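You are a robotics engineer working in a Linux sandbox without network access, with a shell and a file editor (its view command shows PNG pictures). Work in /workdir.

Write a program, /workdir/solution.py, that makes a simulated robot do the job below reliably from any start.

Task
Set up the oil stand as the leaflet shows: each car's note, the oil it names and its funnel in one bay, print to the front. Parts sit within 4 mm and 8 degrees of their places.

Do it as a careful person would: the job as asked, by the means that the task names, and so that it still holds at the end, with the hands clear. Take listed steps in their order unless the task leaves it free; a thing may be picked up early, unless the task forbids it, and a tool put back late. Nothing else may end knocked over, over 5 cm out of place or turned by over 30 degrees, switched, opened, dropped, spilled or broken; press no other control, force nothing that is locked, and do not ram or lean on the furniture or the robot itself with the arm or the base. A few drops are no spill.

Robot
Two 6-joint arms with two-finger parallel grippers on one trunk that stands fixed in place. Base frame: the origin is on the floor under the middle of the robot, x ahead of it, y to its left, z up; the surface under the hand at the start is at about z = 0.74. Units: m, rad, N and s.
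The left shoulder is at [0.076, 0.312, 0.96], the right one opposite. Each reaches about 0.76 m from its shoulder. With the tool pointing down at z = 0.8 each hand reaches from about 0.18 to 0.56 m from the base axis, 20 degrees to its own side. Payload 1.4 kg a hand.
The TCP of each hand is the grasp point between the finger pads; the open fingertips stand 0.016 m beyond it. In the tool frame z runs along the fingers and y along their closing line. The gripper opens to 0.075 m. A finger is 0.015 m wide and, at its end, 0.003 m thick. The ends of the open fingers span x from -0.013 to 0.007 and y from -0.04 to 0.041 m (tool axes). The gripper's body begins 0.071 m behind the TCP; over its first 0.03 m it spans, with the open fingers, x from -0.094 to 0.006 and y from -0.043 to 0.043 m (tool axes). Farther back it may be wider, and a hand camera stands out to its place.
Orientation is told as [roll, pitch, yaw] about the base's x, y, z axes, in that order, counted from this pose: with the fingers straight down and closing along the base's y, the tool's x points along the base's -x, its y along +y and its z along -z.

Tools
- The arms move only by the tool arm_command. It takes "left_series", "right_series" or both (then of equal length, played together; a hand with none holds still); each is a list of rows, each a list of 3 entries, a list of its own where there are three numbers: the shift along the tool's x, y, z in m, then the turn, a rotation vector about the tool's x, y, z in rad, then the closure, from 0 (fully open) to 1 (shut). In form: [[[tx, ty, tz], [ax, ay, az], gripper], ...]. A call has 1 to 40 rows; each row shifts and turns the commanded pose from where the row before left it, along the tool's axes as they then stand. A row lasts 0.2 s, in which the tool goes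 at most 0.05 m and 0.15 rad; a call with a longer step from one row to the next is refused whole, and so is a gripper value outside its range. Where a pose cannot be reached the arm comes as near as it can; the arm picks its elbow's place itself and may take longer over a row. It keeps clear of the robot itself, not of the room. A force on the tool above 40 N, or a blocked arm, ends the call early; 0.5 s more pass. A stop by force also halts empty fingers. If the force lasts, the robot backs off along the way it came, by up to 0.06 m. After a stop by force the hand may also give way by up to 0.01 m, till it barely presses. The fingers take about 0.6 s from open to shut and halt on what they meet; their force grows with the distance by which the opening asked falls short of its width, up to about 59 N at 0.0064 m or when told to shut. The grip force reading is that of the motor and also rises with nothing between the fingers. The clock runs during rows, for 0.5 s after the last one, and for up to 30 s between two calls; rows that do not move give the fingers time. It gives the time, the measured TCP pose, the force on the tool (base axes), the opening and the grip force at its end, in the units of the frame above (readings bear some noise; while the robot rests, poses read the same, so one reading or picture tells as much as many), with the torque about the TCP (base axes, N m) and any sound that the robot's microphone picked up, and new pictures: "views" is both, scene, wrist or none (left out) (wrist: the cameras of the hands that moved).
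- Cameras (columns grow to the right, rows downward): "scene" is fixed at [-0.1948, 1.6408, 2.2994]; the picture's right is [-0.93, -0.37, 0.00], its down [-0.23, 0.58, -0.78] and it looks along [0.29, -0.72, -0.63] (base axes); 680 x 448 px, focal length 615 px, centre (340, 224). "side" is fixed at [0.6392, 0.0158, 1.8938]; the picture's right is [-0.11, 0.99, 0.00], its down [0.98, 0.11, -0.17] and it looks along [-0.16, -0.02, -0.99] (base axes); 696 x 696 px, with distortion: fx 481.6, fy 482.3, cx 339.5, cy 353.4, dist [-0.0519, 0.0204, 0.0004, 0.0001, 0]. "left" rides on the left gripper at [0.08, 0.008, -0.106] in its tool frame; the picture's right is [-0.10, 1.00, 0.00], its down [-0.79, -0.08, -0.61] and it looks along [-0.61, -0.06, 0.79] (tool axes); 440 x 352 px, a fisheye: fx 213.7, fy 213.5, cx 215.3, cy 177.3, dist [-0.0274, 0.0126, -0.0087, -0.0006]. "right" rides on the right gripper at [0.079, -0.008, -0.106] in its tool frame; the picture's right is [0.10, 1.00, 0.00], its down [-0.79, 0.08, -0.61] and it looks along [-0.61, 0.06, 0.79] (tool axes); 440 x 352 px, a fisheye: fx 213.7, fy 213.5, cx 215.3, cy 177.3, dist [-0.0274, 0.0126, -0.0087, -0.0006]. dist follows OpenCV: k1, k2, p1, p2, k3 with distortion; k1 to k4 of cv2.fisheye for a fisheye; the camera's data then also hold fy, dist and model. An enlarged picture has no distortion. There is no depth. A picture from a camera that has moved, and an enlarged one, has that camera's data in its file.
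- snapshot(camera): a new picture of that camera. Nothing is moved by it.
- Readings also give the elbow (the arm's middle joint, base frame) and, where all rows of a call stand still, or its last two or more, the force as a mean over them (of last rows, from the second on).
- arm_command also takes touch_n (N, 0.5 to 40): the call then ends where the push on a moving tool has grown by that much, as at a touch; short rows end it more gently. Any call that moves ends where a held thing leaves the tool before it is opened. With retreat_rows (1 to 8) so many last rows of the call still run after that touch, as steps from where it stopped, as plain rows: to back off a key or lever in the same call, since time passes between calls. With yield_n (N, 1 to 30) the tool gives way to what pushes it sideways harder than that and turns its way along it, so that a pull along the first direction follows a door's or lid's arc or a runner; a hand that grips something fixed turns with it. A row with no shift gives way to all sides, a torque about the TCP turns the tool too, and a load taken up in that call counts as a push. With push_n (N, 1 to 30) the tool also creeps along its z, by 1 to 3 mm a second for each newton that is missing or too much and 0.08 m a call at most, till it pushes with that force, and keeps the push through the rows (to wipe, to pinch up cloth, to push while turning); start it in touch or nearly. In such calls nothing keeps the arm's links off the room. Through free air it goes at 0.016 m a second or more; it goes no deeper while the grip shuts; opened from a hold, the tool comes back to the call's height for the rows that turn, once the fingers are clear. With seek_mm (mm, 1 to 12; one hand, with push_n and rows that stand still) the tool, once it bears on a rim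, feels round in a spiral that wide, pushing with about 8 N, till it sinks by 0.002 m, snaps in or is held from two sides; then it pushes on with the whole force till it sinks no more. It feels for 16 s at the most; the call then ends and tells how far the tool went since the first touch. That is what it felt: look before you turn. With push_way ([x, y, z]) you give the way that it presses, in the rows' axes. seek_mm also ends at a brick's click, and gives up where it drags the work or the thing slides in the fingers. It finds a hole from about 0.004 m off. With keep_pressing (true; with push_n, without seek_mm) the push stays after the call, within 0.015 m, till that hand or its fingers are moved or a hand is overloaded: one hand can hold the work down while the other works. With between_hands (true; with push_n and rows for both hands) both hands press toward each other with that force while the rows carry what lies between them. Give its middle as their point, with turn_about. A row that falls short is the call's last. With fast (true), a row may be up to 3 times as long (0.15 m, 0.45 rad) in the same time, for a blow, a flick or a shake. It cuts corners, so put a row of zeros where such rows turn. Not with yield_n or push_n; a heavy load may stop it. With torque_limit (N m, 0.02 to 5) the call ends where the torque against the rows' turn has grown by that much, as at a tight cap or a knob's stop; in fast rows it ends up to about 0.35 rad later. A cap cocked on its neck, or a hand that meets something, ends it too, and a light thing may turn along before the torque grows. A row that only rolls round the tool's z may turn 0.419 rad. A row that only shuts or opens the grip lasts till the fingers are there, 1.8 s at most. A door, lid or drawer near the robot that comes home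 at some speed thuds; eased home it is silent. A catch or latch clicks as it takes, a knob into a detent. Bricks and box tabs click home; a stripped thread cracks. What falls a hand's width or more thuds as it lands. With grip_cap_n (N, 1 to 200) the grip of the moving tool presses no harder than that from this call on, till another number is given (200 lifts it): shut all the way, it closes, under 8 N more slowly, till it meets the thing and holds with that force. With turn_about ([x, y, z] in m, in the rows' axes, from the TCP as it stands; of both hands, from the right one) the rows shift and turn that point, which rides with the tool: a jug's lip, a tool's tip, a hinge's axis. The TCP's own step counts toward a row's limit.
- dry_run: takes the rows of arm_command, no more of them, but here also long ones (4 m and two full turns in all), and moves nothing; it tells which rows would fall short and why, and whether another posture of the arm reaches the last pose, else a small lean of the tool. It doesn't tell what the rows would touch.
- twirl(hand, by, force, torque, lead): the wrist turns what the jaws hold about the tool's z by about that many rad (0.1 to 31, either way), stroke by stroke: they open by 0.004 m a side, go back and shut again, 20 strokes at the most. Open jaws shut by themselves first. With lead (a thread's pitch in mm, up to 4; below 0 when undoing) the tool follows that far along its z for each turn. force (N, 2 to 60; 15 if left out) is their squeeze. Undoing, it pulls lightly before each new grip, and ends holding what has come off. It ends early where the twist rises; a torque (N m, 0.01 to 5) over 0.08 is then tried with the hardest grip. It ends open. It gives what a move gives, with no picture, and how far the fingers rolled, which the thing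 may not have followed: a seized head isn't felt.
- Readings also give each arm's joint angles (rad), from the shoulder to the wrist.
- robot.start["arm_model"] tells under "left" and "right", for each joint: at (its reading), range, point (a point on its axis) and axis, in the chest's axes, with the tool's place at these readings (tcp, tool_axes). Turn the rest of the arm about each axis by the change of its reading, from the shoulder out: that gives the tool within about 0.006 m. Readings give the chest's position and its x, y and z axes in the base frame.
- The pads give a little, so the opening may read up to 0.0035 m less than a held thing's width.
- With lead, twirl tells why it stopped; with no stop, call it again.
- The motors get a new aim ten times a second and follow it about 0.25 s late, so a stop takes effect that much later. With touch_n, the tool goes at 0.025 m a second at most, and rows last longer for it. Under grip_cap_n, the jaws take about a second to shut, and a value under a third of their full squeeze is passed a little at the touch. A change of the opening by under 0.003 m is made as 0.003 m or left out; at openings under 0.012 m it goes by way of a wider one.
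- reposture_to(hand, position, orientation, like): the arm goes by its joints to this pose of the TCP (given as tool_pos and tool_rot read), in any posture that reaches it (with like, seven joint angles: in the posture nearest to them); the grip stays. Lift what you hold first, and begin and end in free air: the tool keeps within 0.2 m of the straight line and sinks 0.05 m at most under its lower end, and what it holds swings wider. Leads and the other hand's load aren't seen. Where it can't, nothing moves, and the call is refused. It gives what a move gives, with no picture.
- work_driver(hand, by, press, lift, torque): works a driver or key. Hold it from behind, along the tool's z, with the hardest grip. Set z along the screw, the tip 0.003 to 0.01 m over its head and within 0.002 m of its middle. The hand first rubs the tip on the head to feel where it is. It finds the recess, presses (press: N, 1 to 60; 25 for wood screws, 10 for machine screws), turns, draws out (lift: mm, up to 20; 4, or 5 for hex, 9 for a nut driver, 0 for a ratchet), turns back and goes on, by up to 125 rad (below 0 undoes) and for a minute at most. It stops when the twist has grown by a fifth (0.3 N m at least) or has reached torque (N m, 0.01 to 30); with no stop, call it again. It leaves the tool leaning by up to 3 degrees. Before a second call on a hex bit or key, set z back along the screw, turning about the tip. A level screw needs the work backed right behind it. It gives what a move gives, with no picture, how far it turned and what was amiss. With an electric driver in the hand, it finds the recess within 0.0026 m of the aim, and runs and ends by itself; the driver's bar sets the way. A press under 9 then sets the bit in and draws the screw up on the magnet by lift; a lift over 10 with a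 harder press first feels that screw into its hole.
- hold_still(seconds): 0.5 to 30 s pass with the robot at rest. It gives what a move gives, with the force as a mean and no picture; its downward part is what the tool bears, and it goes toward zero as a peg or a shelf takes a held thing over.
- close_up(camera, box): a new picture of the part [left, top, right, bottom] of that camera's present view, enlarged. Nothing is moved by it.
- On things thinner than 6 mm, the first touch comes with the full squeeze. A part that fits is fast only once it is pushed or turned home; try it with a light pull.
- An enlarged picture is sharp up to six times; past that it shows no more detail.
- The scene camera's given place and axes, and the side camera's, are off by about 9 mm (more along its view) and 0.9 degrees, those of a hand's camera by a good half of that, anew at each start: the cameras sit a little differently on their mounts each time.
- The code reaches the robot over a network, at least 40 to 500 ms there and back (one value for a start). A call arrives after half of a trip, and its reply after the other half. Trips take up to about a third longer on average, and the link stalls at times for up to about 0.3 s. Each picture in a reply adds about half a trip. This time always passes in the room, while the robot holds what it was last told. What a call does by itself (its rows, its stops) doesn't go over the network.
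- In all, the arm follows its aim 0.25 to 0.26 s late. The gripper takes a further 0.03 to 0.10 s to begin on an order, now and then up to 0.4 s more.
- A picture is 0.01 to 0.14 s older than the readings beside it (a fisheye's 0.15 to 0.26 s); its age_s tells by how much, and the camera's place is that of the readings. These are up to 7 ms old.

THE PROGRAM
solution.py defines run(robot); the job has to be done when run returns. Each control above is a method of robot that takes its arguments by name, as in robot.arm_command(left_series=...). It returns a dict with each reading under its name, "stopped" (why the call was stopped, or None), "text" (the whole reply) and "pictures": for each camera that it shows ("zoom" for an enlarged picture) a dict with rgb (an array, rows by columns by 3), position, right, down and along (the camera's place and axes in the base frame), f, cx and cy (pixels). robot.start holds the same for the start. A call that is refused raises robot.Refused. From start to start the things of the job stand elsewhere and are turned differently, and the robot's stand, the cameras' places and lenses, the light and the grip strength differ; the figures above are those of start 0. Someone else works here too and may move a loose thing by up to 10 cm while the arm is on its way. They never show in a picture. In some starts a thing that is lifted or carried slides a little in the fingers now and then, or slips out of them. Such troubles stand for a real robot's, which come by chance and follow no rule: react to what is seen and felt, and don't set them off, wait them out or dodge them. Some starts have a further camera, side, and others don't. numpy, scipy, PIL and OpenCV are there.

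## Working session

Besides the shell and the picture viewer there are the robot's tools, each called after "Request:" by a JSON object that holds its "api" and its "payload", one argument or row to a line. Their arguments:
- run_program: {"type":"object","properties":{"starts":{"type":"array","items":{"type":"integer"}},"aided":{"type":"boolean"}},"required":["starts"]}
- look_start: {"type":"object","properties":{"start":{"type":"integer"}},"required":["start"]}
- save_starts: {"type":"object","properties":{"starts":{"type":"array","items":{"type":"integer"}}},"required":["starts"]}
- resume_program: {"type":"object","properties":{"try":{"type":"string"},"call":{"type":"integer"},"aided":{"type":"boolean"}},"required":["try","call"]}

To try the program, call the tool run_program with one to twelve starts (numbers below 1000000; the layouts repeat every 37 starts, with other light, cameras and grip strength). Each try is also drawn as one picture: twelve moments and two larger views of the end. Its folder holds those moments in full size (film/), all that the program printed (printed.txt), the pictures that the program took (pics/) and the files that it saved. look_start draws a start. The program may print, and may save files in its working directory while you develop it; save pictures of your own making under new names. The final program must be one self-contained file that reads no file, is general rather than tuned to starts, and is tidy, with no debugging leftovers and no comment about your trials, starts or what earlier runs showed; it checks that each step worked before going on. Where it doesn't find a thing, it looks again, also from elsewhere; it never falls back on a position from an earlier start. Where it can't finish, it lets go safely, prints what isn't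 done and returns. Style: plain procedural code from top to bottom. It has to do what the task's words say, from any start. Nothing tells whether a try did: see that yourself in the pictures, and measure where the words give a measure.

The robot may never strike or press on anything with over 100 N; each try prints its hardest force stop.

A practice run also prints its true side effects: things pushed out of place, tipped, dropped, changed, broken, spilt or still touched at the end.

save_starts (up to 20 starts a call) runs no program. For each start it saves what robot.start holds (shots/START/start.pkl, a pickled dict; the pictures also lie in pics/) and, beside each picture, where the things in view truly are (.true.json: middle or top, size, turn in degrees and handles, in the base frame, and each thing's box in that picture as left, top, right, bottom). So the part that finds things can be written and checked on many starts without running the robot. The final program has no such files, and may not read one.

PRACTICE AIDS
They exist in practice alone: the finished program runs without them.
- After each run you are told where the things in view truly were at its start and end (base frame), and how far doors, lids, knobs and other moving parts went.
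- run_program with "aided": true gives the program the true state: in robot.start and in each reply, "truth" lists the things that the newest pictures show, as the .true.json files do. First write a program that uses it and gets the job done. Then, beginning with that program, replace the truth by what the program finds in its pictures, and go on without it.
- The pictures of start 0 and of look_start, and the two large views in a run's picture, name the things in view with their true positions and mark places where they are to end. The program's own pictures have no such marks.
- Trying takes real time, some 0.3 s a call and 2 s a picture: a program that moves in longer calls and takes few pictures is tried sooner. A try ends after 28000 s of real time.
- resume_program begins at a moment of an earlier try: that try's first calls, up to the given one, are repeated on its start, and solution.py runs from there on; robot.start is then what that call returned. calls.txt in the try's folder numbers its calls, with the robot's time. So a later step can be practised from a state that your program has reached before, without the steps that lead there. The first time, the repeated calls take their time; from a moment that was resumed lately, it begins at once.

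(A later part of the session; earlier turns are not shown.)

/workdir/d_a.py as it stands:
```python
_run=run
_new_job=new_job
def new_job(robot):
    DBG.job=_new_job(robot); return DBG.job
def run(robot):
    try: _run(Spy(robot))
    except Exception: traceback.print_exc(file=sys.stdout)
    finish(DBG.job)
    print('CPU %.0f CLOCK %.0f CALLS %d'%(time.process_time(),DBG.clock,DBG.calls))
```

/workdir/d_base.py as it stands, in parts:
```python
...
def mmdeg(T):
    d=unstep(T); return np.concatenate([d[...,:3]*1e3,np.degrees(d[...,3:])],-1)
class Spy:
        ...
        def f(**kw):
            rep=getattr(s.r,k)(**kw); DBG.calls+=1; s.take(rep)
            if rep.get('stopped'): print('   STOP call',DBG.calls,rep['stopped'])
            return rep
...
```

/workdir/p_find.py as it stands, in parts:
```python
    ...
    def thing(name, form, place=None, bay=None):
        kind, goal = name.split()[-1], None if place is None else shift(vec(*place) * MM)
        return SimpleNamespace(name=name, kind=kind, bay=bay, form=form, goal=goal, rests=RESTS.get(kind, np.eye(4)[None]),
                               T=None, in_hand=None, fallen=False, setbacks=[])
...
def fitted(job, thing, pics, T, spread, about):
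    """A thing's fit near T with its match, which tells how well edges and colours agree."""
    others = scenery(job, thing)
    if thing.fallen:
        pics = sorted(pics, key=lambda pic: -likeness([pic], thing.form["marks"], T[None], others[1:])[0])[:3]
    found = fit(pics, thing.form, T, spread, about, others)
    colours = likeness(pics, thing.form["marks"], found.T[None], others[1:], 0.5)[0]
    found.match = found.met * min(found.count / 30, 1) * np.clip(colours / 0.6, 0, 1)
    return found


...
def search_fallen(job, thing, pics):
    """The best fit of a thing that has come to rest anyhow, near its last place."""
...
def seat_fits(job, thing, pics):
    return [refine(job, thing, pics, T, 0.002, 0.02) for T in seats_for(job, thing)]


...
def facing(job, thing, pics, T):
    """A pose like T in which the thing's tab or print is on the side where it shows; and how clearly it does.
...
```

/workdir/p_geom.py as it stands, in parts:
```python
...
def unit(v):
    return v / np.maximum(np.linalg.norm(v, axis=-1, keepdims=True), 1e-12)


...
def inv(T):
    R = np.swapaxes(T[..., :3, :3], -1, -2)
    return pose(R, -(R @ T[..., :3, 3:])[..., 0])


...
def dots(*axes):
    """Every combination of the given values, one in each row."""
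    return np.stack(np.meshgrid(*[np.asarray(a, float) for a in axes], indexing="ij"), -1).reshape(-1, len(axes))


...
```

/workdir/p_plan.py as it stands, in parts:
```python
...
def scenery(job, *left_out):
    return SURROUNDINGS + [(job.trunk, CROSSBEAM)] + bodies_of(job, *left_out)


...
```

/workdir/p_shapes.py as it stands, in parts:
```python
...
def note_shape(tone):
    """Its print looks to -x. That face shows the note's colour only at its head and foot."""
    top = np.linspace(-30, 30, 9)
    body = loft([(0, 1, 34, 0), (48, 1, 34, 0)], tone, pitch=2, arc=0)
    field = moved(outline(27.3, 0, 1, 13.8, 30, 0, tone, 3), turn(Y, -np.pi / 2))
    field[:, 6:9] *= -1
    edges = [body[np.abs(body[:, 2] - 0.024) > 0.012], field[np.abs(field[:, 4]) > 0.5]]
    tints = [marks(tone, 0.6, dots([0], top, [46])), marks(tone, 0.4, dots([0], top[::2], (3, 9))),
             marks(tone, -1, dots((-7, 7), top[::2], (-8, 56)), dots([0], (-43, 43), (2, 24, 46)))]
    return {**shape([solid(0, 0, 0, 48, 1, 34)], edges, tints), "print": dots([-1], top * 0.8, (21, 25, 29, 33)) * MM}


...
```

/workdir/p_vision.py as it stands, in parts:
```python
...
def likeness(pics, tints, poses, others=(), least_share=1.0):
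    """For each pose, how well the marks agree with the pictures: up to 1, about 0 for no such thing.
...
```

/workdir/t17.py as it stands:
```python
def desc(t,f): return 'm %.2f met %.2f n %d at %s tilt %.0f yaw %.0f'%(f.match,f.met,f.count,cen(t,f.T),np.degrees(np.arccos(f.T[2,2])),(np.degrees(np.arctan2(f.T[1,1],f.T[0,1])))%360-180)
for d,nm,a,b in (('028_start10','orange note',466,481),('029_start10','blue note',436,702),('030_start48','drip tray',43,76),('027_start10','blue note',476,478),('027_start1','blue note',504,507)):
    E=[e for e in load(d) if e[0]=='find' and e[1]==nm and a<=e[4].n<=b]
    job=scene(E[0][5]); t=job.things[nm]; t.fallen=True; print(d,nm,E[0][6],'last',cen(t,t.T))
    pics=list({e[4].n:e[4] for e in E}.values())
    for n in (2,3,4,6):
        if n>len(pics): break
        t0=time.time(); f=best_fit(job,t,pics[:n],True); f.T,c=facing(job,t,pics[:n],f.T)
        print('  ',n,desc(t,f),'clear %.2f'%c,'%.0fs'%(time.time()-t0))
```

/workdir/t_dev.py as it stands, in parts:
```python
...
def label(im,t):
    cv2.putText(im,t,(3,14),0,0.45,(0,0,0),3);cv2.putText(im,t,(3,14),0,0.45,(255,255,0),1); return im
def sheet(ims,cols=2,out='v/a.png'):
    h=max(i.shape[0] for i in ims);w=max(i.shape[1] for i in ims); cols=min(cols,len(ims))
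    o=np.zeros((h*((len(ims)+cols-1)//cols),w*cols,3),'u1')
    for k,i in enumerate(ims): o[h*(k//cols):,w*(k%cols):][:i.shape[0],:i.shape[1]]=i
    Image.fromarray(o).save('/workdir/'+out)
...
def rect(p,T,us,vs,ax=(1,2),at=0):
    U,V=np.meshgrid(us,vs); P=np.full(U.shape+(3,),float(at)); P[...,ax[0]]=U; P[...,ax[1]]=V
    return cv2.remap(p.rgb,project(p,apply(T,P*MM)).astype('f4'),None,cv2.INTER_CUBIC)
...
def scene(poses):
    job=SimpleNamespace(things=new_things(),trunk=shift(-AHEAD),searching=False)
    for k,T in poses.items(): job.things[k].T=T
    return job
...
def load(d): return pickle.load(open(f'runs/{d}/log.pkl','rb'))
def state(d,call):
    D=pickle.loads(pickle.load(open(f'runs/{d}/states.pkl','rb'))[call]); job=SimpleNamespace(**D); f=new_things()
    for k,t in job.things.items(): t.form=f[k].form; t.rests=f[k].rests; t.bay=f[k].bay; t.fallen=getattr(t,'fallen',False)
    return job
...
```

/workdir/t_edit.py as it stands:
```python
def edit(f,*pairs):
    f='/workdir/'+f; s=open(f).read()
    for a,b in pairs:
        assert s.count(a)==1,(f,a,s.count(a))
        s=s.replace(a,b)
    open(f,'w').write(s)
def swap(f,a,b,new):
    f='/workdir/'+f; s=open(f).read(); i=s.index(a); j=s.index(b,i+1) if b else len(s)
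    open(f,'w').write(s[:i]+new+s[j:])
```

```bash
cd /workdir && cat > t4.py <<'E'
ims=[]
for d in ('026_start3','030_start41'):
    pics=pickle.load(open(f'runs/{d}/survey_pics.pkl','rb'))
    job=state(d,min(pickle.load(open(f'runs/{d}/states.pkl','rb'))))
    t=job.things['orange note']
    for p in pics:
        im=rect(p,t.T,np.arange(50,-50,-.5),np.arange(70,-10,-.5)); v=unit(p.T[:3,3]-t.T[:3,3])
        ims.append(label(im.copy(),'%.1f %s %.0f'%(likeness([p],t.form['marks'],t.T[None],scenery(job,t)[1:],.5)[0],v.round(1),1e3*np.linalg.norm(p.T[:3,3]-t.T[:3,3]))))
sheet(ims,6)
E
./mk t4.py
```

```text
(no output)
```

View /workdir/v/a.png

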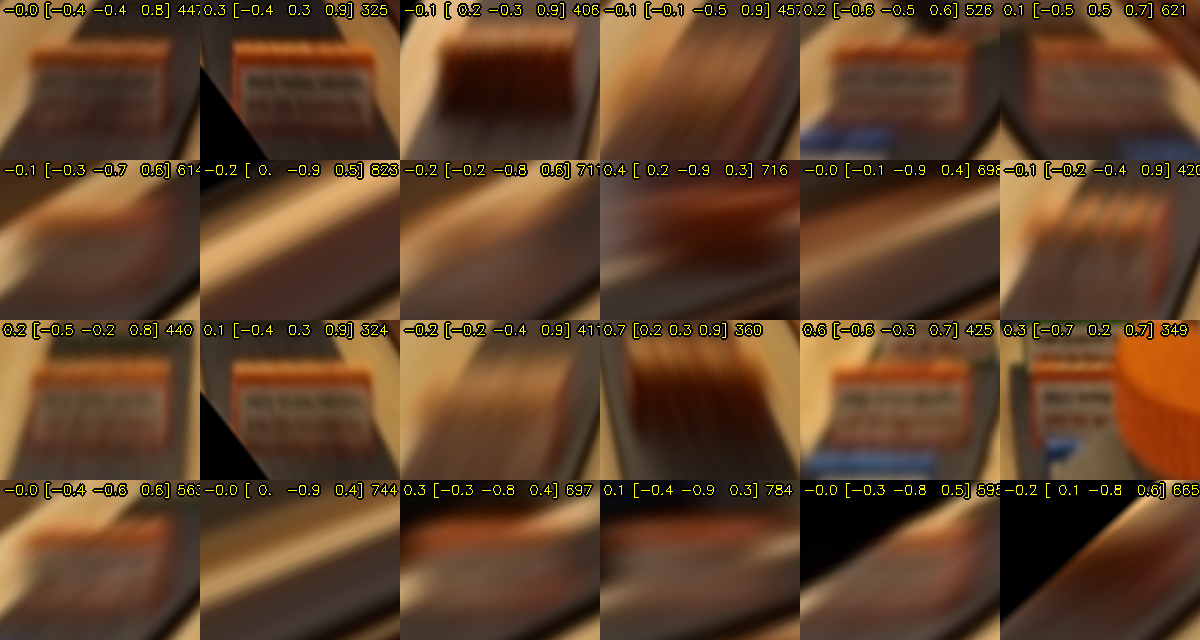

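```bash
cd /workdir && cat > t4e.py <<'E'
from t_edit import *
edit('p_shapes.py',('dots([0], top[::2], (3, 9))','dots([0], top[::2], (2.5, 6.5))'))
edit('p_find.py',('''    others = scenery(job, thing)
    if thing.fallen:
''','''    others = scenery(job, thing)
    if len(pics) > 3 and (thing.fallen or thing.kind == "note"):
'''))
E
python t4e.py; cat > t4.py <<'E'
for d in ('030_start41','030_start42','030_start48','027_start1','027_start10','026_start3','026_start9'):
    pics=pickle.load(open(f'runs/{d}/survey_pics.pkl','rb'))
    job=state(d,min(pickle.load(open(f'runs/{d}/states.pkl','rb'))))
    N=[job.things[nm] for nm in ('orange note','blue note','green note')]
    old=[t.T for t in N]
    for t in N: t.T=None
    for t,T in zip(N,old):
        F=seat_fits(job,t,pics); f=max(F,key=lambda f:f.match); t.T,c=facing(job,t,pics,f.T)
        print(d,t.name,' '.join('%.2f/%.2f'%(f.match,f.met) for f in F),mmdeg(inv(T)@t.T),'%.2f'%c)
E
./mk t4.py; ./mk t17.py
```

```text
030_start41 orange note 0.07/0.29 0.24/0.61 0.52/0.60 0.01/0.20 [-0.03 -0.39 -0.   -0.    0.    0.21] 2.82
030_start41 blue note 0.00/0.53 0.74/0.74 0.08/0.31 0.11/0.52 [-0.28 -0.25  0.03 -0.   -0.   -0.06] 2.15
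030_start41 green note 0.00/0.25 0.00/0.10 0.02/0.07 0.71/0.71 [-0.25 -2.33 -0.03 -0.    0.    0.16] 3.46
030_start42 orange note 0.09/0.37 0.07/0.45 0.56/0.56 0.00/0.26 [-0.44 -0.1   0.01 -0.   -0.   -0.94] 3.77
030_start42 blue note 0.00/0.34 0.78/0.78 0.01/0.01 0.03/0.29 [-0.28  0.3   0.05 -0.   -0.   -1.08] 3.16
030_start42 green note 0.00/0.31 0.00/0.00 0.00/0.00 0.82/0.82 [ 0.3   0.54 -0.02 -0.    0.    0.59] 3.73
030_start48 orange note 0.00/0.20 0.04/0.64 0.60/0.60 0.03/0.35 [-0.21 -0.17  0.01  0.    0.   -0.4 ] 3.14
030_start48 blue note 0.00/0.24 0.72/0.72 0.01/0.02 0.12/0.40 [-0.28 -0.26 -0.01  0.    0.   -0.49] 2.38
030_start48 green note 0.00/0.23 0.00/0.00 0.00/0.00 0.78/0.78 [-0.37  1.45 -0.01 -0.    0.    0.58] 3.20
027_start1 orange note 0.14/0.46 0.00/0.00 0.59/0.59 0.02/0.18 [-0.65 -0.75  0.05 -0.    0.   -0.6 ] 1.73
027_start1 blue note 0.00/0.49 0.78/0.78 0.00/0.18 0.14/0.36 [-0.3   1.75 -0.04 -0.    0.01 -0.47] 2.08
027_start1 green note 0.00/0.28 0.00/0.10 0.00/0.18 0.78/0.78 [-0.03 -0.52  0.03  0.    0.   -0.11] 1.83
027_start10 orange note 0.01/0.24 0.00/0.36 0.55/0.67 0.00/0.19 [-0.34 -0.54  0.01  0.   -0.   -0.58] 3.48
027_start10 blue note 0.00/0.24 0.73/0.73 0.12/0.59 0.00/0.20 [-1.24 -0.37 -0.11  0.    0.01 -0.51] 3.93
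027_start10 green note 0.02/0.45 0.00/0.26 0.09/0.40 0.82/0.82 [ 0.11 -0.98  0.02  0.    0.   -0.13] 3.94
026_start3 orange note 0.23/0.44 0.09/0.41 0.38/0.61 0.00/0.19 [-0.24 -0.53  0.01 -0.    0.    0.12] 2.15
026_start3 blue note 0.00/0.42 0.76/0.76 0.00/0.17 0.08/0.48 [-0.29  1.65  0.01 -0.    0.    0.5 ] 2.16
026_start3 green note 0.00/0.47 0.00/0.00 0.00/0.00 0.75/0.75 [ 0.   -0.47  0.04 -0.    0.   -0.16] 2.63
026_start9 orange note 0.00/0.16 0.10/0.42 0.61/0.61 0.00/0.15 [-0.01 -0.31 -0.03 -0.    0.   -0.58] 2.77
026_start9 blue note 0.00/0.29 0.76/0.76 0.06/0.45 0.01/0.24 [ 0.07  0.69  0.04  0.   -0.    0.05] 1.51
026_start9 green note 0.00/0.33 0.07/0.37 0.06/0.57 0.70/0.70 [ 3.17  0.72 -0.01  0.    0.   -0.63] 3.95
028_start10 orange note true [-101.5   73.     7. ] yaw -78 tilt 102 last [-64.2  75.3  65. ]
   2 m 0.45 met 0.78 n 184 at [-102.5   73.4    7.5] tilt 103 yaw -78 clear 0.61 6s
   3 m 0.15 met 0.24 n 158 at [-83.4  78.4  11.1] tilt 98 yaw -73 clear 1.05 7s
   4 m 0.21 met 0.45 n 162 at [-100.4   87.2   16. ] tilt 108 yaw -142 clear 0.86 8s
   6 m 0.45 met 0.78 n 185 at [-102.7   72.6    6.9] tilt 103 yaw -78 clear 2.46 11s
029_start10 blue note true [-70.5 190.   36. ] yaw -92 tilt 17 last [-65.2 158.  117.9]
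   2 m 0.51 met 0.65 n 146 at [-71.5 193.2  30.9] tilt 20 yaw -93 clear 0.76 7s
   3 m 0.45 met 0.57 n 258 at [-71.7 187.4  32.2] tilt 20 yaw -93 clear 1.53 9s
   4 m 0.59 met 0.70 n 237 at [-70.4 190.2  37. ] tilt 17 yaw -92 clear 1.44 11s
   6 m 0.66 met 0.66 n 233 at [-70.4 190.   36.9] tilt 18 yaw -93 clear 2.09 12s
030_start48 drip tray true [-98.5 -14.   15. ] yaw -90 tilt 15 last [-41.1 -17.1  87.1]
   2 m 0.67 met 0.67 n 379 at [-98.8 -14.1  15.7] tilt 14 yaw -90 clear 1.00 6s
   3 m 0.71 met 0.71 n 537 at [-98.7 -14.   15.9] tilt 14 yaw -90 clear 1.00 8s
   4 m 0.71 met 0.71 n 575 at [-98.5 -14.3  15.7] tilt 16 yaw -90 clear 1.00 11s
   6 m 0.68 met 0.68 n 587 at [-98.8 -14.1  15.7] tilt 15 yaw -90 clear 1.00 16s
027_start10 blue note true [-97.5   7.    7. ] yaw -89 tilt 105 last [-63.6  -3.5  31. ]
   2 m 0.92 met 0.92 n 127 at [-97.2   7.1   7.2] tilt 105 yaw -90 clear 1.33 6s
027_start1 blue note true [-107.5  -31.     1. ] yaw -90 tilt 90 last [-62.7  -0.6  67.7]
   2 m 0.99 met 0.99 n 94 at [-107.7  -30.9    1. ] tilt 90 yaw -90 clear 1.30 6s
```

```bash
cd /workdir && cat > t4.py <<'E'
d,nm,a,b='028_start10','orange note',466,481
E=[e for e in load(d) if e[0]=='find' and e[1]==nm and a<=e[4].n<=b]
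job=scene(E[0][5]); t=job.things[nm]; t.fallen=True
pics=list({e[4].n:e[4] for e in E}.values())
M=t.form['marks']
if sys.argv[1]=='old':
    M[(M[:,4]>0)&(M[:,2].round(4)==.0025),2]=.003; M[(M[:,4]>0)&(M[:,2].round(4)==.0065),2]=.009
for n in (2,3,4,5):
    out=[]
    for s in range(4):
        f=search_fallen(job,t,pics[:n]); out.append('%.2f/%.0f'%(f.match,np.linalg.norm(cen(t,f.T)-(-101.5,73,7))))
    print(sys.argv[1],n,out)
E
./mk t4.py old & ./mk t4.py new; wait
```

```text
new 2 ['0.45/1', '0.18/19', '0.31/1', '0.45/1']
new 3 ['0.10/23', '0.12/19', '0.22/150', '0.08/120']
new 4 ['0.36/1', '0.31/1', '0.24/16', '0.30/1']
new 5 ['0.35/1', '0.12/29', '0.11/20', '0.37/1']
old 2 ['0.21/29', '0.37/1', '0.16/16', '0.45/1']
old 3 ['0.20/126', '0.09/41', '0.24/148', '0.25/116']
old 4 ['0.45/1', '0.23/16', '0.30/1', '0.45/1']
old 5 ['0.44/3', '0.20/13', '0.19/106', '0.37/1']
```

```bash
cd /workdir && for d in runs/029* runs/030* runs/031* runs/033* runs/034*; do echo $d $(stat -c '%y' $d/printed.txt | cut -c12-19) $(ls -tr $d/pics | head -1 | xargs -I{} stat -c '%y' $d/pics/{} | cut -c12-19) $(tail -1 $d/printed.txt); done; ./mk sol d_base.py d_a.py
```

```text
runs/029_start10 19:44:12 00:00:00 ================================================================================================================================================================================================================================================================================================================================================================================================================================================================================================================================================================================================================================================================================================================================================================================================================================================================================================================================================================================================================================================================================================================================================================================================================================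========================================================================================================================================================================================================================
runs/030_start41 20:19:54 00:00:00 ========================================================================================================================================================================================================================================================================================================================================================================================================================================================================================================================================================================================================================================================================================================================================================================================================================================================================================================================================================================================================================================================================================================================================================================================================================================================================================================================================================================================================================================================
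runs/030_start42 20:25:46 00:00:00 ========================================================================================================================================================================================================================================================================================================================================================================================================================================================================================================================================================================================================================================================================================================================================================================================================================================================================================================================================================================================================================================================================================================================================================================================================================================================================================================================================================================================================================================================
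runs/030_start48 19:57:45 00:00:00 ========================================================================================================================================================================================================================================================================================================================================================================================================================================================================================================================================================================================================================================================================================================================================================================================================================================================================================================================================================================================================================================================================================================================================================================================================================================================================================================================================================================================================================================================
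runs/031_start41 20:45:36 00:00:00 CPU 9 CLOCK 967
runs/033_start41 22:03:31 00:00:00 CPU 140 CLOCK 2124
runs/034_start50 22:41:54 00:00:00 <run_path>.Setback: SETBACK call 52 the orange note is not to be found
```

Request:
{"api": "run_program", "payload": {
  "starts": [51,52,53,55],
  "aided": true
}}

```text
start 51: the program ran to its end; ended at 1488 s after 569 calls; force stops 0; side effects: none; picture: runs/035_start51/film.png
truly, at the start (base frame, m): drip tray middle [0.371, 0.032, 0.749], turned -94.0 degrees; funnel rail middle [0.28, 0.033, 0.746], turned -100.0 degrees; orange oil note middle [0.46, 0.215, 0.768], turned -90.0 degrees; small grey oil bottle middle [0.603, -0.029, 0.813], turned -156.0 degrees; small orange funnel middle [0.495, -0.232, 0.76], turned 33.0 degrees; blue oil note middle [0.418, 0.215, 0.768], turned -90.0 degrees; small blue oil bottle middle [0.624, 0.086, 0.813], turned -116.0 degrees; small blue funnel middle [0.58, -0.232, 0.76], turned 33.0 degrees; green oil note middle [0.502, 0.215, 0.768], turned -90.0 degrees; small green oil bottle middle [0.596, -0.375, 0.813], turned -106.0 degrees; small green funnel middle [0.4, -0.232, 0.76], turned 147.0 degrees; measuring glass middle [0.27, -0.446, 0.782], turned -90.0 degrees; measuring glass middle [0.335, -0.446, 0.782], turned -90.0 degrees; measuring glass middle [0.27, -0.378, 0.782], turned -90.0 degrees; measuring glass middle [0.335, -0.378, 0.782], turned -90.0 degrees; green flow cup middle [0.409, -0.446, 0.771], turned -90.0 degrees
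truly, at the end (base frame, m): drip tray middle [0.535, -0.001, 0.759], turned -90.0 degrees; funnel rail middle [0.535, 0.0, 0.854], turned -90.0 degrees; orange oil note middle [0.423, 0.079, 0.774], turned -90.0 degrees; small grey oil bottle middle [0.475, 0.077, 0.823], turned -90.0 degrees; small orange funnel middle [0.535, 0.073, 0.845], turned -92.0 degrees; blue oil note middle [0.423, 0.001, 0.774], turned -90.0 degrees; small blue oil bottle middle [0.476, -0.001, 0.823], turned -90.0 degrees; small blue funnel middle [0.535, -0.005, 0.845], turned -91.0 degrees; green oil note middle [0.423, -0.078, 0.774], turned -90.0 degrees; small green oil bottle middle [0.475, -0.078, 0.823], turned -92.0 degrees; small green funnel middle [0.535, -0.083, 0.845], turned -89.0 degrees; measuring glass middle [0.27, -0.446, 0.782], turned -90.0 degrees; measuring glass middle [0.27, -0.378, 0.782], turned -90.0 degrees; measuring glass middle [0.335, -0.446, 0.782], turned -90.0 degrees; measuring glass middle [0.335, -0.378, 0.782], turned -90.0 degrees; yellow timer middle [0.333, -0.565, 0.766], turned -90.0 degrees
truly, parts that move: spray bottle trigger turns from 0 (shut) to 20 (open) degrees: -0 at the start, -0 to -0 on the way, -0 at the end
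 0.50/0.68/89 at [ 48.9  -4.1 104.8] r [1.4 1.8 4.8] true [ 49.5  -5.  105. ] yaw -86 tilt 2
542  1388 gripped   blue funnel   miss [-0.2  0.1 -2.5] [ 0.2 -0.   0.2] w 52.2 F [0.  0.3 0. ] g 10
544  1390 in hand   blue funnel   m 0.74/0.75/53 at [ 49.6  -4.4 108. ] r [ 0.4 -0.8 -0. ] d [-0.9  0.  -0.9 -0.6 -0.8  0.9] stand 0.70 true [ 49.5  -5.  107. ] yaw -91 tilt 1
546  1393 bottom    blue funnel   miss [-0.  -0.3  0.4] [ 0.1 -0.1 -0.2] w 52.2 F [-0.7  0.   1.6] g 9
550  1398 find      blue funnel   m 0.61/0.72/72 at [ 48.9  -4.  105.2] r [2.6 1.2 2.1] true [ 49.5  -5.  105. ] yaw -91 tilt 1
553  1412 find      blue funnel   m 0.35/0.69/128 at [ 49.3  -5.7 104.5] r [-0.2  0.5 -2. ] true [ 49.5  -5.  105. ] yaw -91 tilt 1
559  1444 find      orange funnel m 0.41/0.69/167 at [ 48.   73.2 106.4] r [-0.4  0.2 -2.2] true [ 49.5  73.  105. ] yaw -92 tilt 0
559  1444 find      blue funnel   m 0.45/0.69/183 at [ 48.6  -5.5 104.9] r [-0.3 -0.1 -0.9] true [ 49.5  -5.  105. ] yaw -91 tilt 1
559  1444 find      green funnel  m 0.75/0.84/157 at [ 49.6 -82.7 103.8] r [ 0.7 -0.4  0.3] true [ 49.5 -83.  105. ] yaw -89 tilt 1
559  1444 find      grey bottle   m 0.40/0.49/241 at [-10.3  78.1  83.1] r [ 0.9 -1.   0.8] true [-10.5  77.   83. ] yaw -90 tilt 0
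559  1444 find      blue bottle   m 0.52/0.53/263 at [-9.8 -0.3 82.9] r [ 0.3 -0.4  1. ] true [-9.5 -1.  83. ] yaw -90 tilt 0
559  1444 find      green bottle  m 0.58/0.60/189 at [ -9.8 -77.6  82. ] r [-0.3 -0.8 -1.8] true [-10.5 -78.   83. ] yaw -92 tilt 0
559  1444 find      orange note   m 0.06/0.30/59 at [-75.6 215.3  28. ] r [-0.   0.  -0.8] true [-62.5  79.   34. ] yaw -90 tilt 6
561  1456 find      orange note   m 0.59/0.61/174 at [-64.1  79.   34.4] r [-0.  -0.  -0.2] true [-62.5  79.   34. ] yaw -90 tilt 6
561  1456 find      blue note     m 0.23/0.41/88 at [-63.3   0.9  33.4] r [ 1.5 -0.9  0.1] true [-62.5   1.   34. ] yaw -90 tilt 6
563  1462 find      blue note     m 0.35/0.53/179 at [-64.1   0.3  34.4] r [ 0.  -0.  -0.4] true [-62.5   1.   34. ] yaw -90 tilt 6
563  1462 find      green note    m 0.46/0.76/85 at [-63.9 -79.3  39.1] r [ 2.3 -9.6  1.9] true [-62.5 -78.   34. ] yaw -90 tilt 6
565  1468 find      green note    m 0.75/0.75/124 at [-61.5 -76.2  25.9] r [ -1.5 -10.4   0.7] true [-62.5 -78.   34. ] yaw -90 tilt 6
568  1482 find      green note    m 0.42/0.74/177 at [-62.4 -77.7  37.4] r [  1.1 -12.8   1.9] true [-62.5 -78.   34. ] yaw -90 tilt 6
The oil stand is set up.
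CPU 247 CLOCK 1488 CALLS 569

start 52: the program ran to its end; ended at 3049 s after 1115 calls; force stops 1, the hardest at 40 N; side effects: none; picture: runs/035_start52/film.png
truly, at the start (base frame, m): drip tray middle [0.35, 0.061, 0.749], turned -87.0 degrees; funnel rail middle [0.243, 0.018, 0.746], turned -87.0 degrees; orange oil note middle [0.46, 0.265, 0.768], turned -90.0 degrees; small grey oil bottle middle [0.6, 0.054, 0.813], turned 66.0 degrees; small orange funnel middle [0.495, -0.182, 0.76], turned 33.0 degrees; blue oil note middle [0.418, 0.265, 0.768], turned -90.0 degrees; small blue oil bottle middle [0.351, 0.267, 0.813], turned 147.0 degrees; small blue funnel middle [0.58, -0.182, 0.76], turned 33.0 degrees; green oil note middle [0.502, 0.265, 0.768], turned -90.0 degrees; small green oil bottle middle [0.604, -0.034, 0.813], turned 48.0 degrees; small green funnel middle [0.4, -0.182, 0.76], turned 147.0 degrees; measuring glass middle [0.27, -0.396, 0.782], turned -90.0 degrees; measuring glass middle [0.335, -0.396, 0.782], turned -90.0 degrees; measuring glass middle [0.27, -0.328, 0.782], turned -90.0 degrees; measuring glass middle [0.335, -0.328, 0.782], turned -90.0 degrees; dial thermometer middle [0.337, -0.609, 0.791], turned -90.0 degrees
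truly, at the end (base frame, m): drip tray middle [0.537, 0.049, 0.759], turned -90.0 degrees; funnel rail middle [0.535, 0.05, 0.854], turned -90.0 degrees; orange oil note middle [0.427, 0.129, 0.774], turned -90.0 degrees; small grey oil bottle middle [0.476, 0.127, 0.823], turned -90.0 degrees; small orange funnel middle [0.535, 0.124, 0.845], turned -90.0 degrees; blue oil note middle [0.427, 0.049, 0.774], turned -90.0 degrees; small blue oil bottle middle [0.474, 0.051, 0.823], turned -91.0 degrees; small blue funnel middle [0.535, 0.045, 0.845], turned -90.0 degrees; green oil note middle [0.423, -0.028, 0.774], turned -90.0 degrees; small green oil bottle middle [0.474, -0.029, 0.823], turned -90.0 degrees; small green funnel middle [0.535, -0.033, 0.845], turned -89.0 degrees; measuring glass middle [0.27, -0.396, 0.782], turned -90.0 degrees; dial thermometer middle [0.337, -0.609, 0.791], turned -90.0 degrees; yellow timer middle [0.333, -0.515, 0.766], turned -90.0 degrees; measuring glass middle [0.335, -0.396, 0.782], turned -90.0 degrees; measuring glass middle [0.27, -0.328, 0.782], turned -90.0 degrees
truly, parts that move: spray bottle trigger turns from 0 (shut) to 20 (open) degrees: -0 at the start, -0 to -0 on the way, -0 at the end
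.2  34.4] r [ 0.  -0.  -0.1] true [-58.5  79.   34. ] yaw -90 tilt 6
1090  2937 find      orange note   m 0.79/0.79/169 at [-59.1  78.6  34.2] r [0.5 7.5 0.2] true [-58.5  79.   34. ] yaw -90 tilt 6
1092  2950 find      orange note   m 0.81/0.81/216 at [-59.   78.8  34.1] r [0.7 7.6 0.3] true [-58.5  79.   34. ] yaw -90 tilt 6
1097  2979 find      orange funnel m 0.30/0.60/139 at [ 49.4  73.4 104. ] r [-0.   0.   0.7] true [ 49.5  74.  105. ] yaw -90 tilt 2
1100  2996 find      orange funnel m 0.24/0.55/191 at [ 49.4  73.3 104. ] r [-0.   0.   0.6] true [ 49.5  74.  105. ] yaw -90 tilt 2
1102  3001 find      orange funnel m 0.29/0.63/291 at [ 48.8  74.3 105.4] r [ 2.5 -0.1  1.8] true [ 49.5  74.  105. ] yaw -90 tilt 2
1104  3008 find      orange funnel m 0.36/0.66/368 at [ 48.7  74.4 105.5] r [ 2.5 -0.1  1.7] true [ 49.5  74.  105. ] yaw -90 tilt 2
1104  3008 find      blue funnel   m 0.39/0.72/139 at [ 48.3  -5.3 104.1] r [-2.3  1.5 -1.9] true [ 49.5  -5.  105. ] yaw -90 tilt 2
1104  3008 find      green funnel  m 0.72/0.84/98 at [ 50.4 -82.6 104. ] r [-0.   0.4  1.4] true [ 49.5 -83.  105. ] yaw -89 tilt 0
1104  3008 find      grey bottle   m 0.57/0.57/137 at [-10.2  76.9  82.1] r [-0.7  0.2 -0.7] true [-9.5 77.  83. ] yaw -90 tilt 0
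1104  3008 find      blue bottle   m 0.52/0.55/128 at [-11.3   1.7  82.2] r [ 0.4 -0.3 -2. ] true [-11.5   1.   83. ] yaw -91 tilt 0
1104  3008 find      green bottle  m 0.52/0.55/105 at [-11.7 -78.1  82.7] r [ 0.2 -0.2  0.3] true [-11.5 -79.   83. ] yaw -90 tilt 0
1104  3008 find      orange note   m 0.54/0.88/81 at [-59.3  76.2  36.4] r [1.6 7.9 0.1] true [-58.5  79.   34. ] yaw -90 tilt 6
1106  3016 find      orange note   m 0.86/0.86/176 at [-59.7  79.2  36.3] r [-0.1  8.7  0.2] true [-58.5  79.   34. ] yaw -90 tilt 6
1106  3016 find      blue note     m 0.35/0.70/137 at [-61.6  -0.4  36.8] r [-0.4 13.8 -0.3] true [-58.5  -1.   34. ] yaw -90 tilt 6
1109  3028 find      blue note     m 0.71/0.71/198 at [-60.   -0.8  35.1] r [-0.5  9.9 -0. ] true [-58.5  -1.   34. ] yaw -90 tilt 6
1109  3028 find      green note    m 0.74/0.74/71 at [-62.8 -76.9  41. ] r [ 0.3 -0.2  0.3] true [-62.5 -78.   34. ] yaw -90 tilt 6
1111  3034 find      green note    m 0.53/0.53/113 at [-62.6 -76.6  34.4] r [-0.  0.  2.] true [-62.5 -78.   34. ] yaw -90 tilt 6
1114  3045 find      green note    m 0.65/0.65/165 at [-63.3 -76.5  33.6] r [ 2.1 -1.8 -0. ] true [-62.5 -78.   34. ] yaw -90 tilt 6
The oil stand is set up.
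CPU 585 CLOCK 3049 CALLS 1115

start 53: the program ran to its end; ended at 1402 s after 483 calls; force stops 0; side effects: none; picture: runs/035_start53/film.png
truly, at the start (base frame, m): drip tray middle [0.307, 0.246, 0.749], turned -87.0 degrees; funnel rail middle [0.195, 0.013, 0.746], turned -92.0 degrees; orange oil note middle [0.41, 0.315, 0.768], turned -90.0 degrees; small grey oil bottle middle [0.57, 0.287, 0.813], turned -52.0 degrees; small orange funnel middle [0.445, -0.132, 0.76], turned 33.0 degrees; blue oil note middle [0.368, 0.315, 0.768], turned -90.0 degrees; small blue oil bottle middle [0.554, 0.116, 0.813], turned -123.0 degrees; small blue funnel middle [0.53, -0.132, 0.76], turned 33.0 degrees; green oil note middle [0.452, 0.315, 0.768], turned -90.0 degrees; small green oil bottle middle [0.7, -0.209, 0.813], turned -27.0 degrees; small green funnel middle [0.35, -0.132, 0.76], turned 147.0 degrees; measuring glass middle [0.285, -0.346, 0.782], turned -90.0 degrees; dial thermometer middle [0.287, -0.559, 0.791], turned -90.0 degrees; green flow cup middle [0.359, -0.346, 0.771], turned -90.0 degrees; measuring glass middle [0.22, -0.346, 0.782], turned -90.0 degrees; yellow timer middle [0.283, -0.465, 0.766], turned -90.0 degrees
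truly, at the end (base frame, m): drip tray middle [0.486, 0.101, 0.759], turned -90.0 degrees; funnel rail middle [0.485, 0.1, 0.854], turned -90.0 degrees; orange oil note middle [0.373, 0.178, 0.774], turned -90.0 degrees; small grey oil bottle middle [0.426, 0.178, 0.823], turned -88.0 degrees; small orange funnel middle [0.485, 0.173, 0.845], turned -92.0 degrees; blue oil note middle [0.373, 0.101, 0.774], turned -90.0 degrees; small blue oil bottle middle [0.425, 0.099, 0.823], turned -89.0 degrees; small blue funnel middle [0.485, 0.095, 0.845], turned -90.0 degrees; green oil note middle [0.373, 0.022, 0.774], turned -90.0 degrees; small green oil bottle middle [0.425, 0.022, 0.823], turned -88.0 degrees; small green funnel middle [0.485, 0.017, 0.845], turned -88.0 degrees; dial thermometer middle [0.287, -0.559, 0.791], turned -90.0 degrees; measuring glass middle [0.22, -0.346, 0.782], turned -90.0 degrees; yellow timer middle [0.283, -0.465, 0.766], turned -90.0 degrees; measuring glass middle [0.285, -0.346, 0.782], turned -90.0 degrees; cup bridge middle [0.213, -0.55, 0.745], turned -90.0 degrees
truly, parts that move: spray bottle trigger turns from 0 (shut) to 20 (open) degrees: -0 at the start, -0 to -0 on the way, -0 at the end
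 -0.6  0.1  1.7 -0.1] stand 0.67 true [-62.5 -78.   35. ] yaw -90 tilt 7
457  1276 find      green note    m 0.51/0.51/117 at [-62.4 -78.7  35.4] r [ 0.6 -6.9 -0.1] true [-62.5 -78.   34. ] yaw -90 tilt 6
463  1302 find      orange funnel m 0.34/0.57/140 at [ 49.7  73.4 104. ] r [-0.   0.  -1.3] true [ 49.5  73.  105. ] yaw -92 tilt 1
466  1315 find      orange funnel m 0.26/0.65/216 at [ 47.2  72.9 106.6] r [ 0.2  1.4 -2.2] true [ 49.5  73.  105. ] yaw -92 tilt 1
468  1322 find      orange funnel m 0.27/0.67/296 at [ 48.3  73.5 105.5] r [ 1.   0.4 -1.3] true [ 49.5  73.  105. ] yaw -92 tilt 1
470  1330 find      orange funnel m 0.33/0.68/377 at [ 48.6  73.3 105.1] r [ 0.8  0.4 -1.9] true [ 49.5  73.  105. ] yaw -92 tilt 1
470  1330 find      blue funnel   m 0.46/0.74/142 at [ 48.   -5.5 105.3] r [-1.2  1.1 -1.1] true [ 49.5  -5.  105. ] yaw -90 tilt 0
470  1330 find      green funnel  m 0.68/0.82/112 at [ 49.  -82.5 105.2] r [-0.  -0.3  1. ] true [ 49.5 -83.  105. ] yaw -88 tilt 0
470  1330 find      grey bottle   m 0.50/0.50/230 at [-9.5 78.  84. ] r [-0.  -1.4  2.2] true [-9.5 78.  83. ] yaw -88 tilt 0
470  1330 find      blue bottle   m 0.46/0.50/224 at [-10.2   0.4  83.8] r [ 1.3 -1.5  1.1] true [-10.5  -1.   83. ] yaw -89 tilt 0
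470  1330 find      green bottle  m 0.43/0.48/163 at [-10.2 -77.9  83.7] r [-0.  -1.2  1.8] true [-10.5 -78.   83. ] yaw -88 tilt 0
470  1330 find      orange note   m 0.21/0.68/80 at [-62.1  77.7  31.2] r [-0.8 -3.2 -0.5] true [-62.5  78.   34. ] yaw -90 tilt 6
472  1360 find      orange note   m 0.51/0.76/114 at [-62.6  76.5  32.8] r [-1.  -3.2  0.1] true [-62.5  78.   34. ] yaw -90 tilt 6
474  1366 find      orange note   m 0.86/0.86/171 at [-61.9  77.6  34.5] r [ 0.2 -5.8  0.2] true [-62.5  78.   34. ] yaw -90 tilt 6
474  1366 find      blue note     m 0.41/0.77/78 at [-63.9   1.1  34.4] r [ 0.  -0.   0.1] true [-62.5   1.   34. ] yaw -90 tilt 6
477  1379 find      blue note     m 0.58/0.69/168 at [-63.    1.2  35. ] r [-0.1 -2.6  0. ] true [-62.5   1.   34. ] yaw -90 tilt 6
477  1379 find      green note    m 0.65/0.65/70 at [-61.8 -78.4  35.1] r [ 0.5 -6.8 -0.3] true [-62.5 -78.   34. ] yaw -90 tilt 6
479  1384 find      green note    m 0.64/0.64/163 at [-62.6 -80.1  38. ] r [  0.4 -10.4  -0.2] true [-62.5 -78.   34. ] yaw -90 tilt 6
482  1397 find      green note    m 0.64/0.64/163 at [-62.6 -80.1  38. ] r [  0.4 -10.4  -0.2] true [-62.5 -78.   34. ] yaw -90 tilt 6
The oil stand is set up.
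CPU 249 CLOCK 1402 CALLS 483

start 55: the program ran to its end; ended at 2184 s after 757 calls; force stops 0; side effects: none; picture: runs/035_start55/film.png
truly, at the start (base frame, m): drip tray middle [0.402, 0.164, 0.749], turned -83.0 degrees; funnel rail middle [0.316, 0.081, 0.746], turned -85.0 degrees; orange oil note middle [0.51, 0.265, 0.768], turned -90.0 degrees; small grey oil bottle middle [0.647, 0.137, 0.813], turned -65.0 degrees; small orange funnel middle [0.545, -0.182, 0.76], turned 33.0 degrees; blue oil note middle [0.468, 0.265, 0.768], turned -90.0 degrees; small blue oil bottle middle [0.676, 0.253, 0.813], turned 171.0 degrees; small blue funnel middle [0.63, -0.182, 0.76], turned 33.0 degrees; green oil note middle [0.552, 0.265, 0.768], turned -90.0 degrees; small green oil bottle middle [0.347, -0.255, 0.813], turned 66.0 degrees; small green funnel middle [0.45, -0.182, 0.76], turned 147.0 degrees; measuring glass middle [0.32, -0.328, 0.782], turned -90.0 degrees; measuring glass middle [0.385, -0.328, 0.782], turned -90.0 degrees; spray bottle middle [0.609, 0.62, 1.083], turned -70.0 degrees; orange flow cup middle [0.459, -0.328, 0.771], turned -90.0 degrees; measuring glass middle [0.32, -0.396, 0.782], turned -90.0 degrees
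truly, at the end (base frame, m): drip tray middle [0.584, 0.05, 0.759], turned -90.0 degrees; funnel rail middle [0.585, 0.05, 0.854], turned -90.0 degrees; orange oil note middle [0.473, 0.128, 0.774], turned -90.0 degrees; small grey oil bottle middle [0.526, 0.128, 0.823], turned -89.0 degrees; small orange funnel middle [0.585, 0.123, 0.845], turned -90.0 degrees; blue oil note middle [0.473, 0.051, 0.774], turned -90.0 degrees; small blue oil bottle middle [0.525, 0.05, 0.823], turned -89.0 degrees; small blue funnel middle [0.585, 0.045, 0.845], turned -93.0 degrees; green oil note middle [0.473, -0.029, 0.774], turned -90.0 degrees; small green oil bottle middle [0.524, -0.027, 0.823], turned -90.0 degrees; small green funnel middle [0.586, -0.033, 0.845], turned -88.0 degrees; measuring glass middle [0.32, -0.396, 0.782], turned -90.0 degrees; measuring glass middle [0.32, -0.328, 0.782], turned -90.0 degrees; measuring glass middle [0.385, -0.396, 0.782], turned -90.0 degrees; yellow timer middle [0.383, -0.515, 0.766], turned -90.0 degrees; cup bridge middle [0.313, -0.6, 0.745], turned -90.0 degrees
r [0.  1.1 0.3] d [-1.3 -0.2  0.2  1.   0.5 -0.2] stand 0.70 true [ 50.5  72.  109. ] yaw -90 tilt 2
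730  2078 bottom    orange funnel miss [0.4 0.9 0.6] [-0.3 -0.3  0.2] w 52.8 F [ 0.4 -1.2  2.1] g 8
734  2083 find      orange funnel m 0.65/0.85/102 at [ 49.   73.5 105. ] r [-0.3 -0.1  0.4] true [ 49.5  73.  105. ] yaw -90 tilt 1
736  2089 find      orange funnel m 0.56/0.83/155 at [ 49.8  72.5 104.4] r [ 0.2  0.5 -0.5] true [ 49.5  73.  105. ] yaw -90 tilt 1
741  2113 find      orange funnel m 0.45/0.75/143 at [ 48.6  72.9 103.9] r [ 0.8  2.5 -0.7] true [ 49.5  73.  105. ] yaw -90 tilt 1
744  2128 find      orange funnel m 0.42/0.77/214 at [ 48.5  72.9 104.5] r [ 1.1  1.9 -0.4] true [ 49.5  73.  105. ] yaw -90 tilt 1
744  2128 find      blue funnel   m 0.52/0.78/160 at [ 47.5  -6.8 105.7] r [-1.   1.3 -3.6] true [ 49.5  -5.  105. ] yaw -93 tilt 1
744  2128 find      green funnel  m 0.82/0.82/169 at [ 48.8 -83.6 105.7] r [ 0.  -0.7  1.9] true [ 50.5 -83.  105. ] yaw -88 tilt 1
744  2128 find      grey bottle   m 0.56/0.56/204 at [-13.4  77.4  83.4] r [-0.1  3.  -0.4] true [-9.5 78.  83. ] yaw -89 tilt 0
744  2128 find      blue bottle   m 0.50/0.52/200 at [-11.   -0.7  83.9] r [ 0.4 -0.9 -1.8] true [-10.5  -0.   83. ] yaw -89 tilt 0
744  2128 find      green bottle  m 0.46/0.50/181 at [-12.4 -77.2  83.9] r [ 0.1 -0.6 -2.4] true [-11.5 -77.   83. ] yaw -90 tilt 0
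744  2128 find      orange note   m 0.39/0.73/100 at [-64.7  78.1  29.9] r [0.5 2.5 0.6] true [-62.5  78.   34. ] yaw -90 tilt 6
746  2136 find      orange note   m 0.60/0.74/134 at [-64.8  78.5  35.9] r [ 0.  -1.1  0.2] true [-62.5  78.   34. ] yaw -90 tilt 6
748  2144 find      orange note   m 0.66/0.75/172 at [-62.6  78.5  34.8] r [ 0.4 -4.7  0.3] true [-62.5  78.   34. ] yaw -90 tilt 6
748  2144 find      blue note     m 0.28/0.83/78 at [-63.4   0.4  34.4] r [ 0.  -0.   0.2] true [-62.5   1.   34. ] yaw -90 tilt 6
751  2157 find      blue note     m 0.36/0.79/165 at [-63.1   0.8  32.7] r [ 0.6 -0.1  0.4] true [-62.5   1.   34. ] yaw -90 tilt 6
751  2157 find      green note    m 0.86/0.86/66 at [-61.5 -77.3  30.8] r [  0.2 -13.9   1. ] true [-62.5 -79.   34. ] yaw -90 tilt 6
753  2164 find      green note    m 0.69/0.69/146 at [-62.9 -80.4  37.7] r [  0.5 -10.7   0.5] true [-62.5 -79.   34. ] yaw -90 tilt 6
756  2178 find      green note    m 0.70/0.74/156 at [-60.8 -75.7  36. ] r [  2.1 -16.8   0.9] true [-62.5 -79.   34. ] yaw -90 tilt 6
The oil stand is set up.
CPU 380 CLOCK 2184 CALLS 757
```

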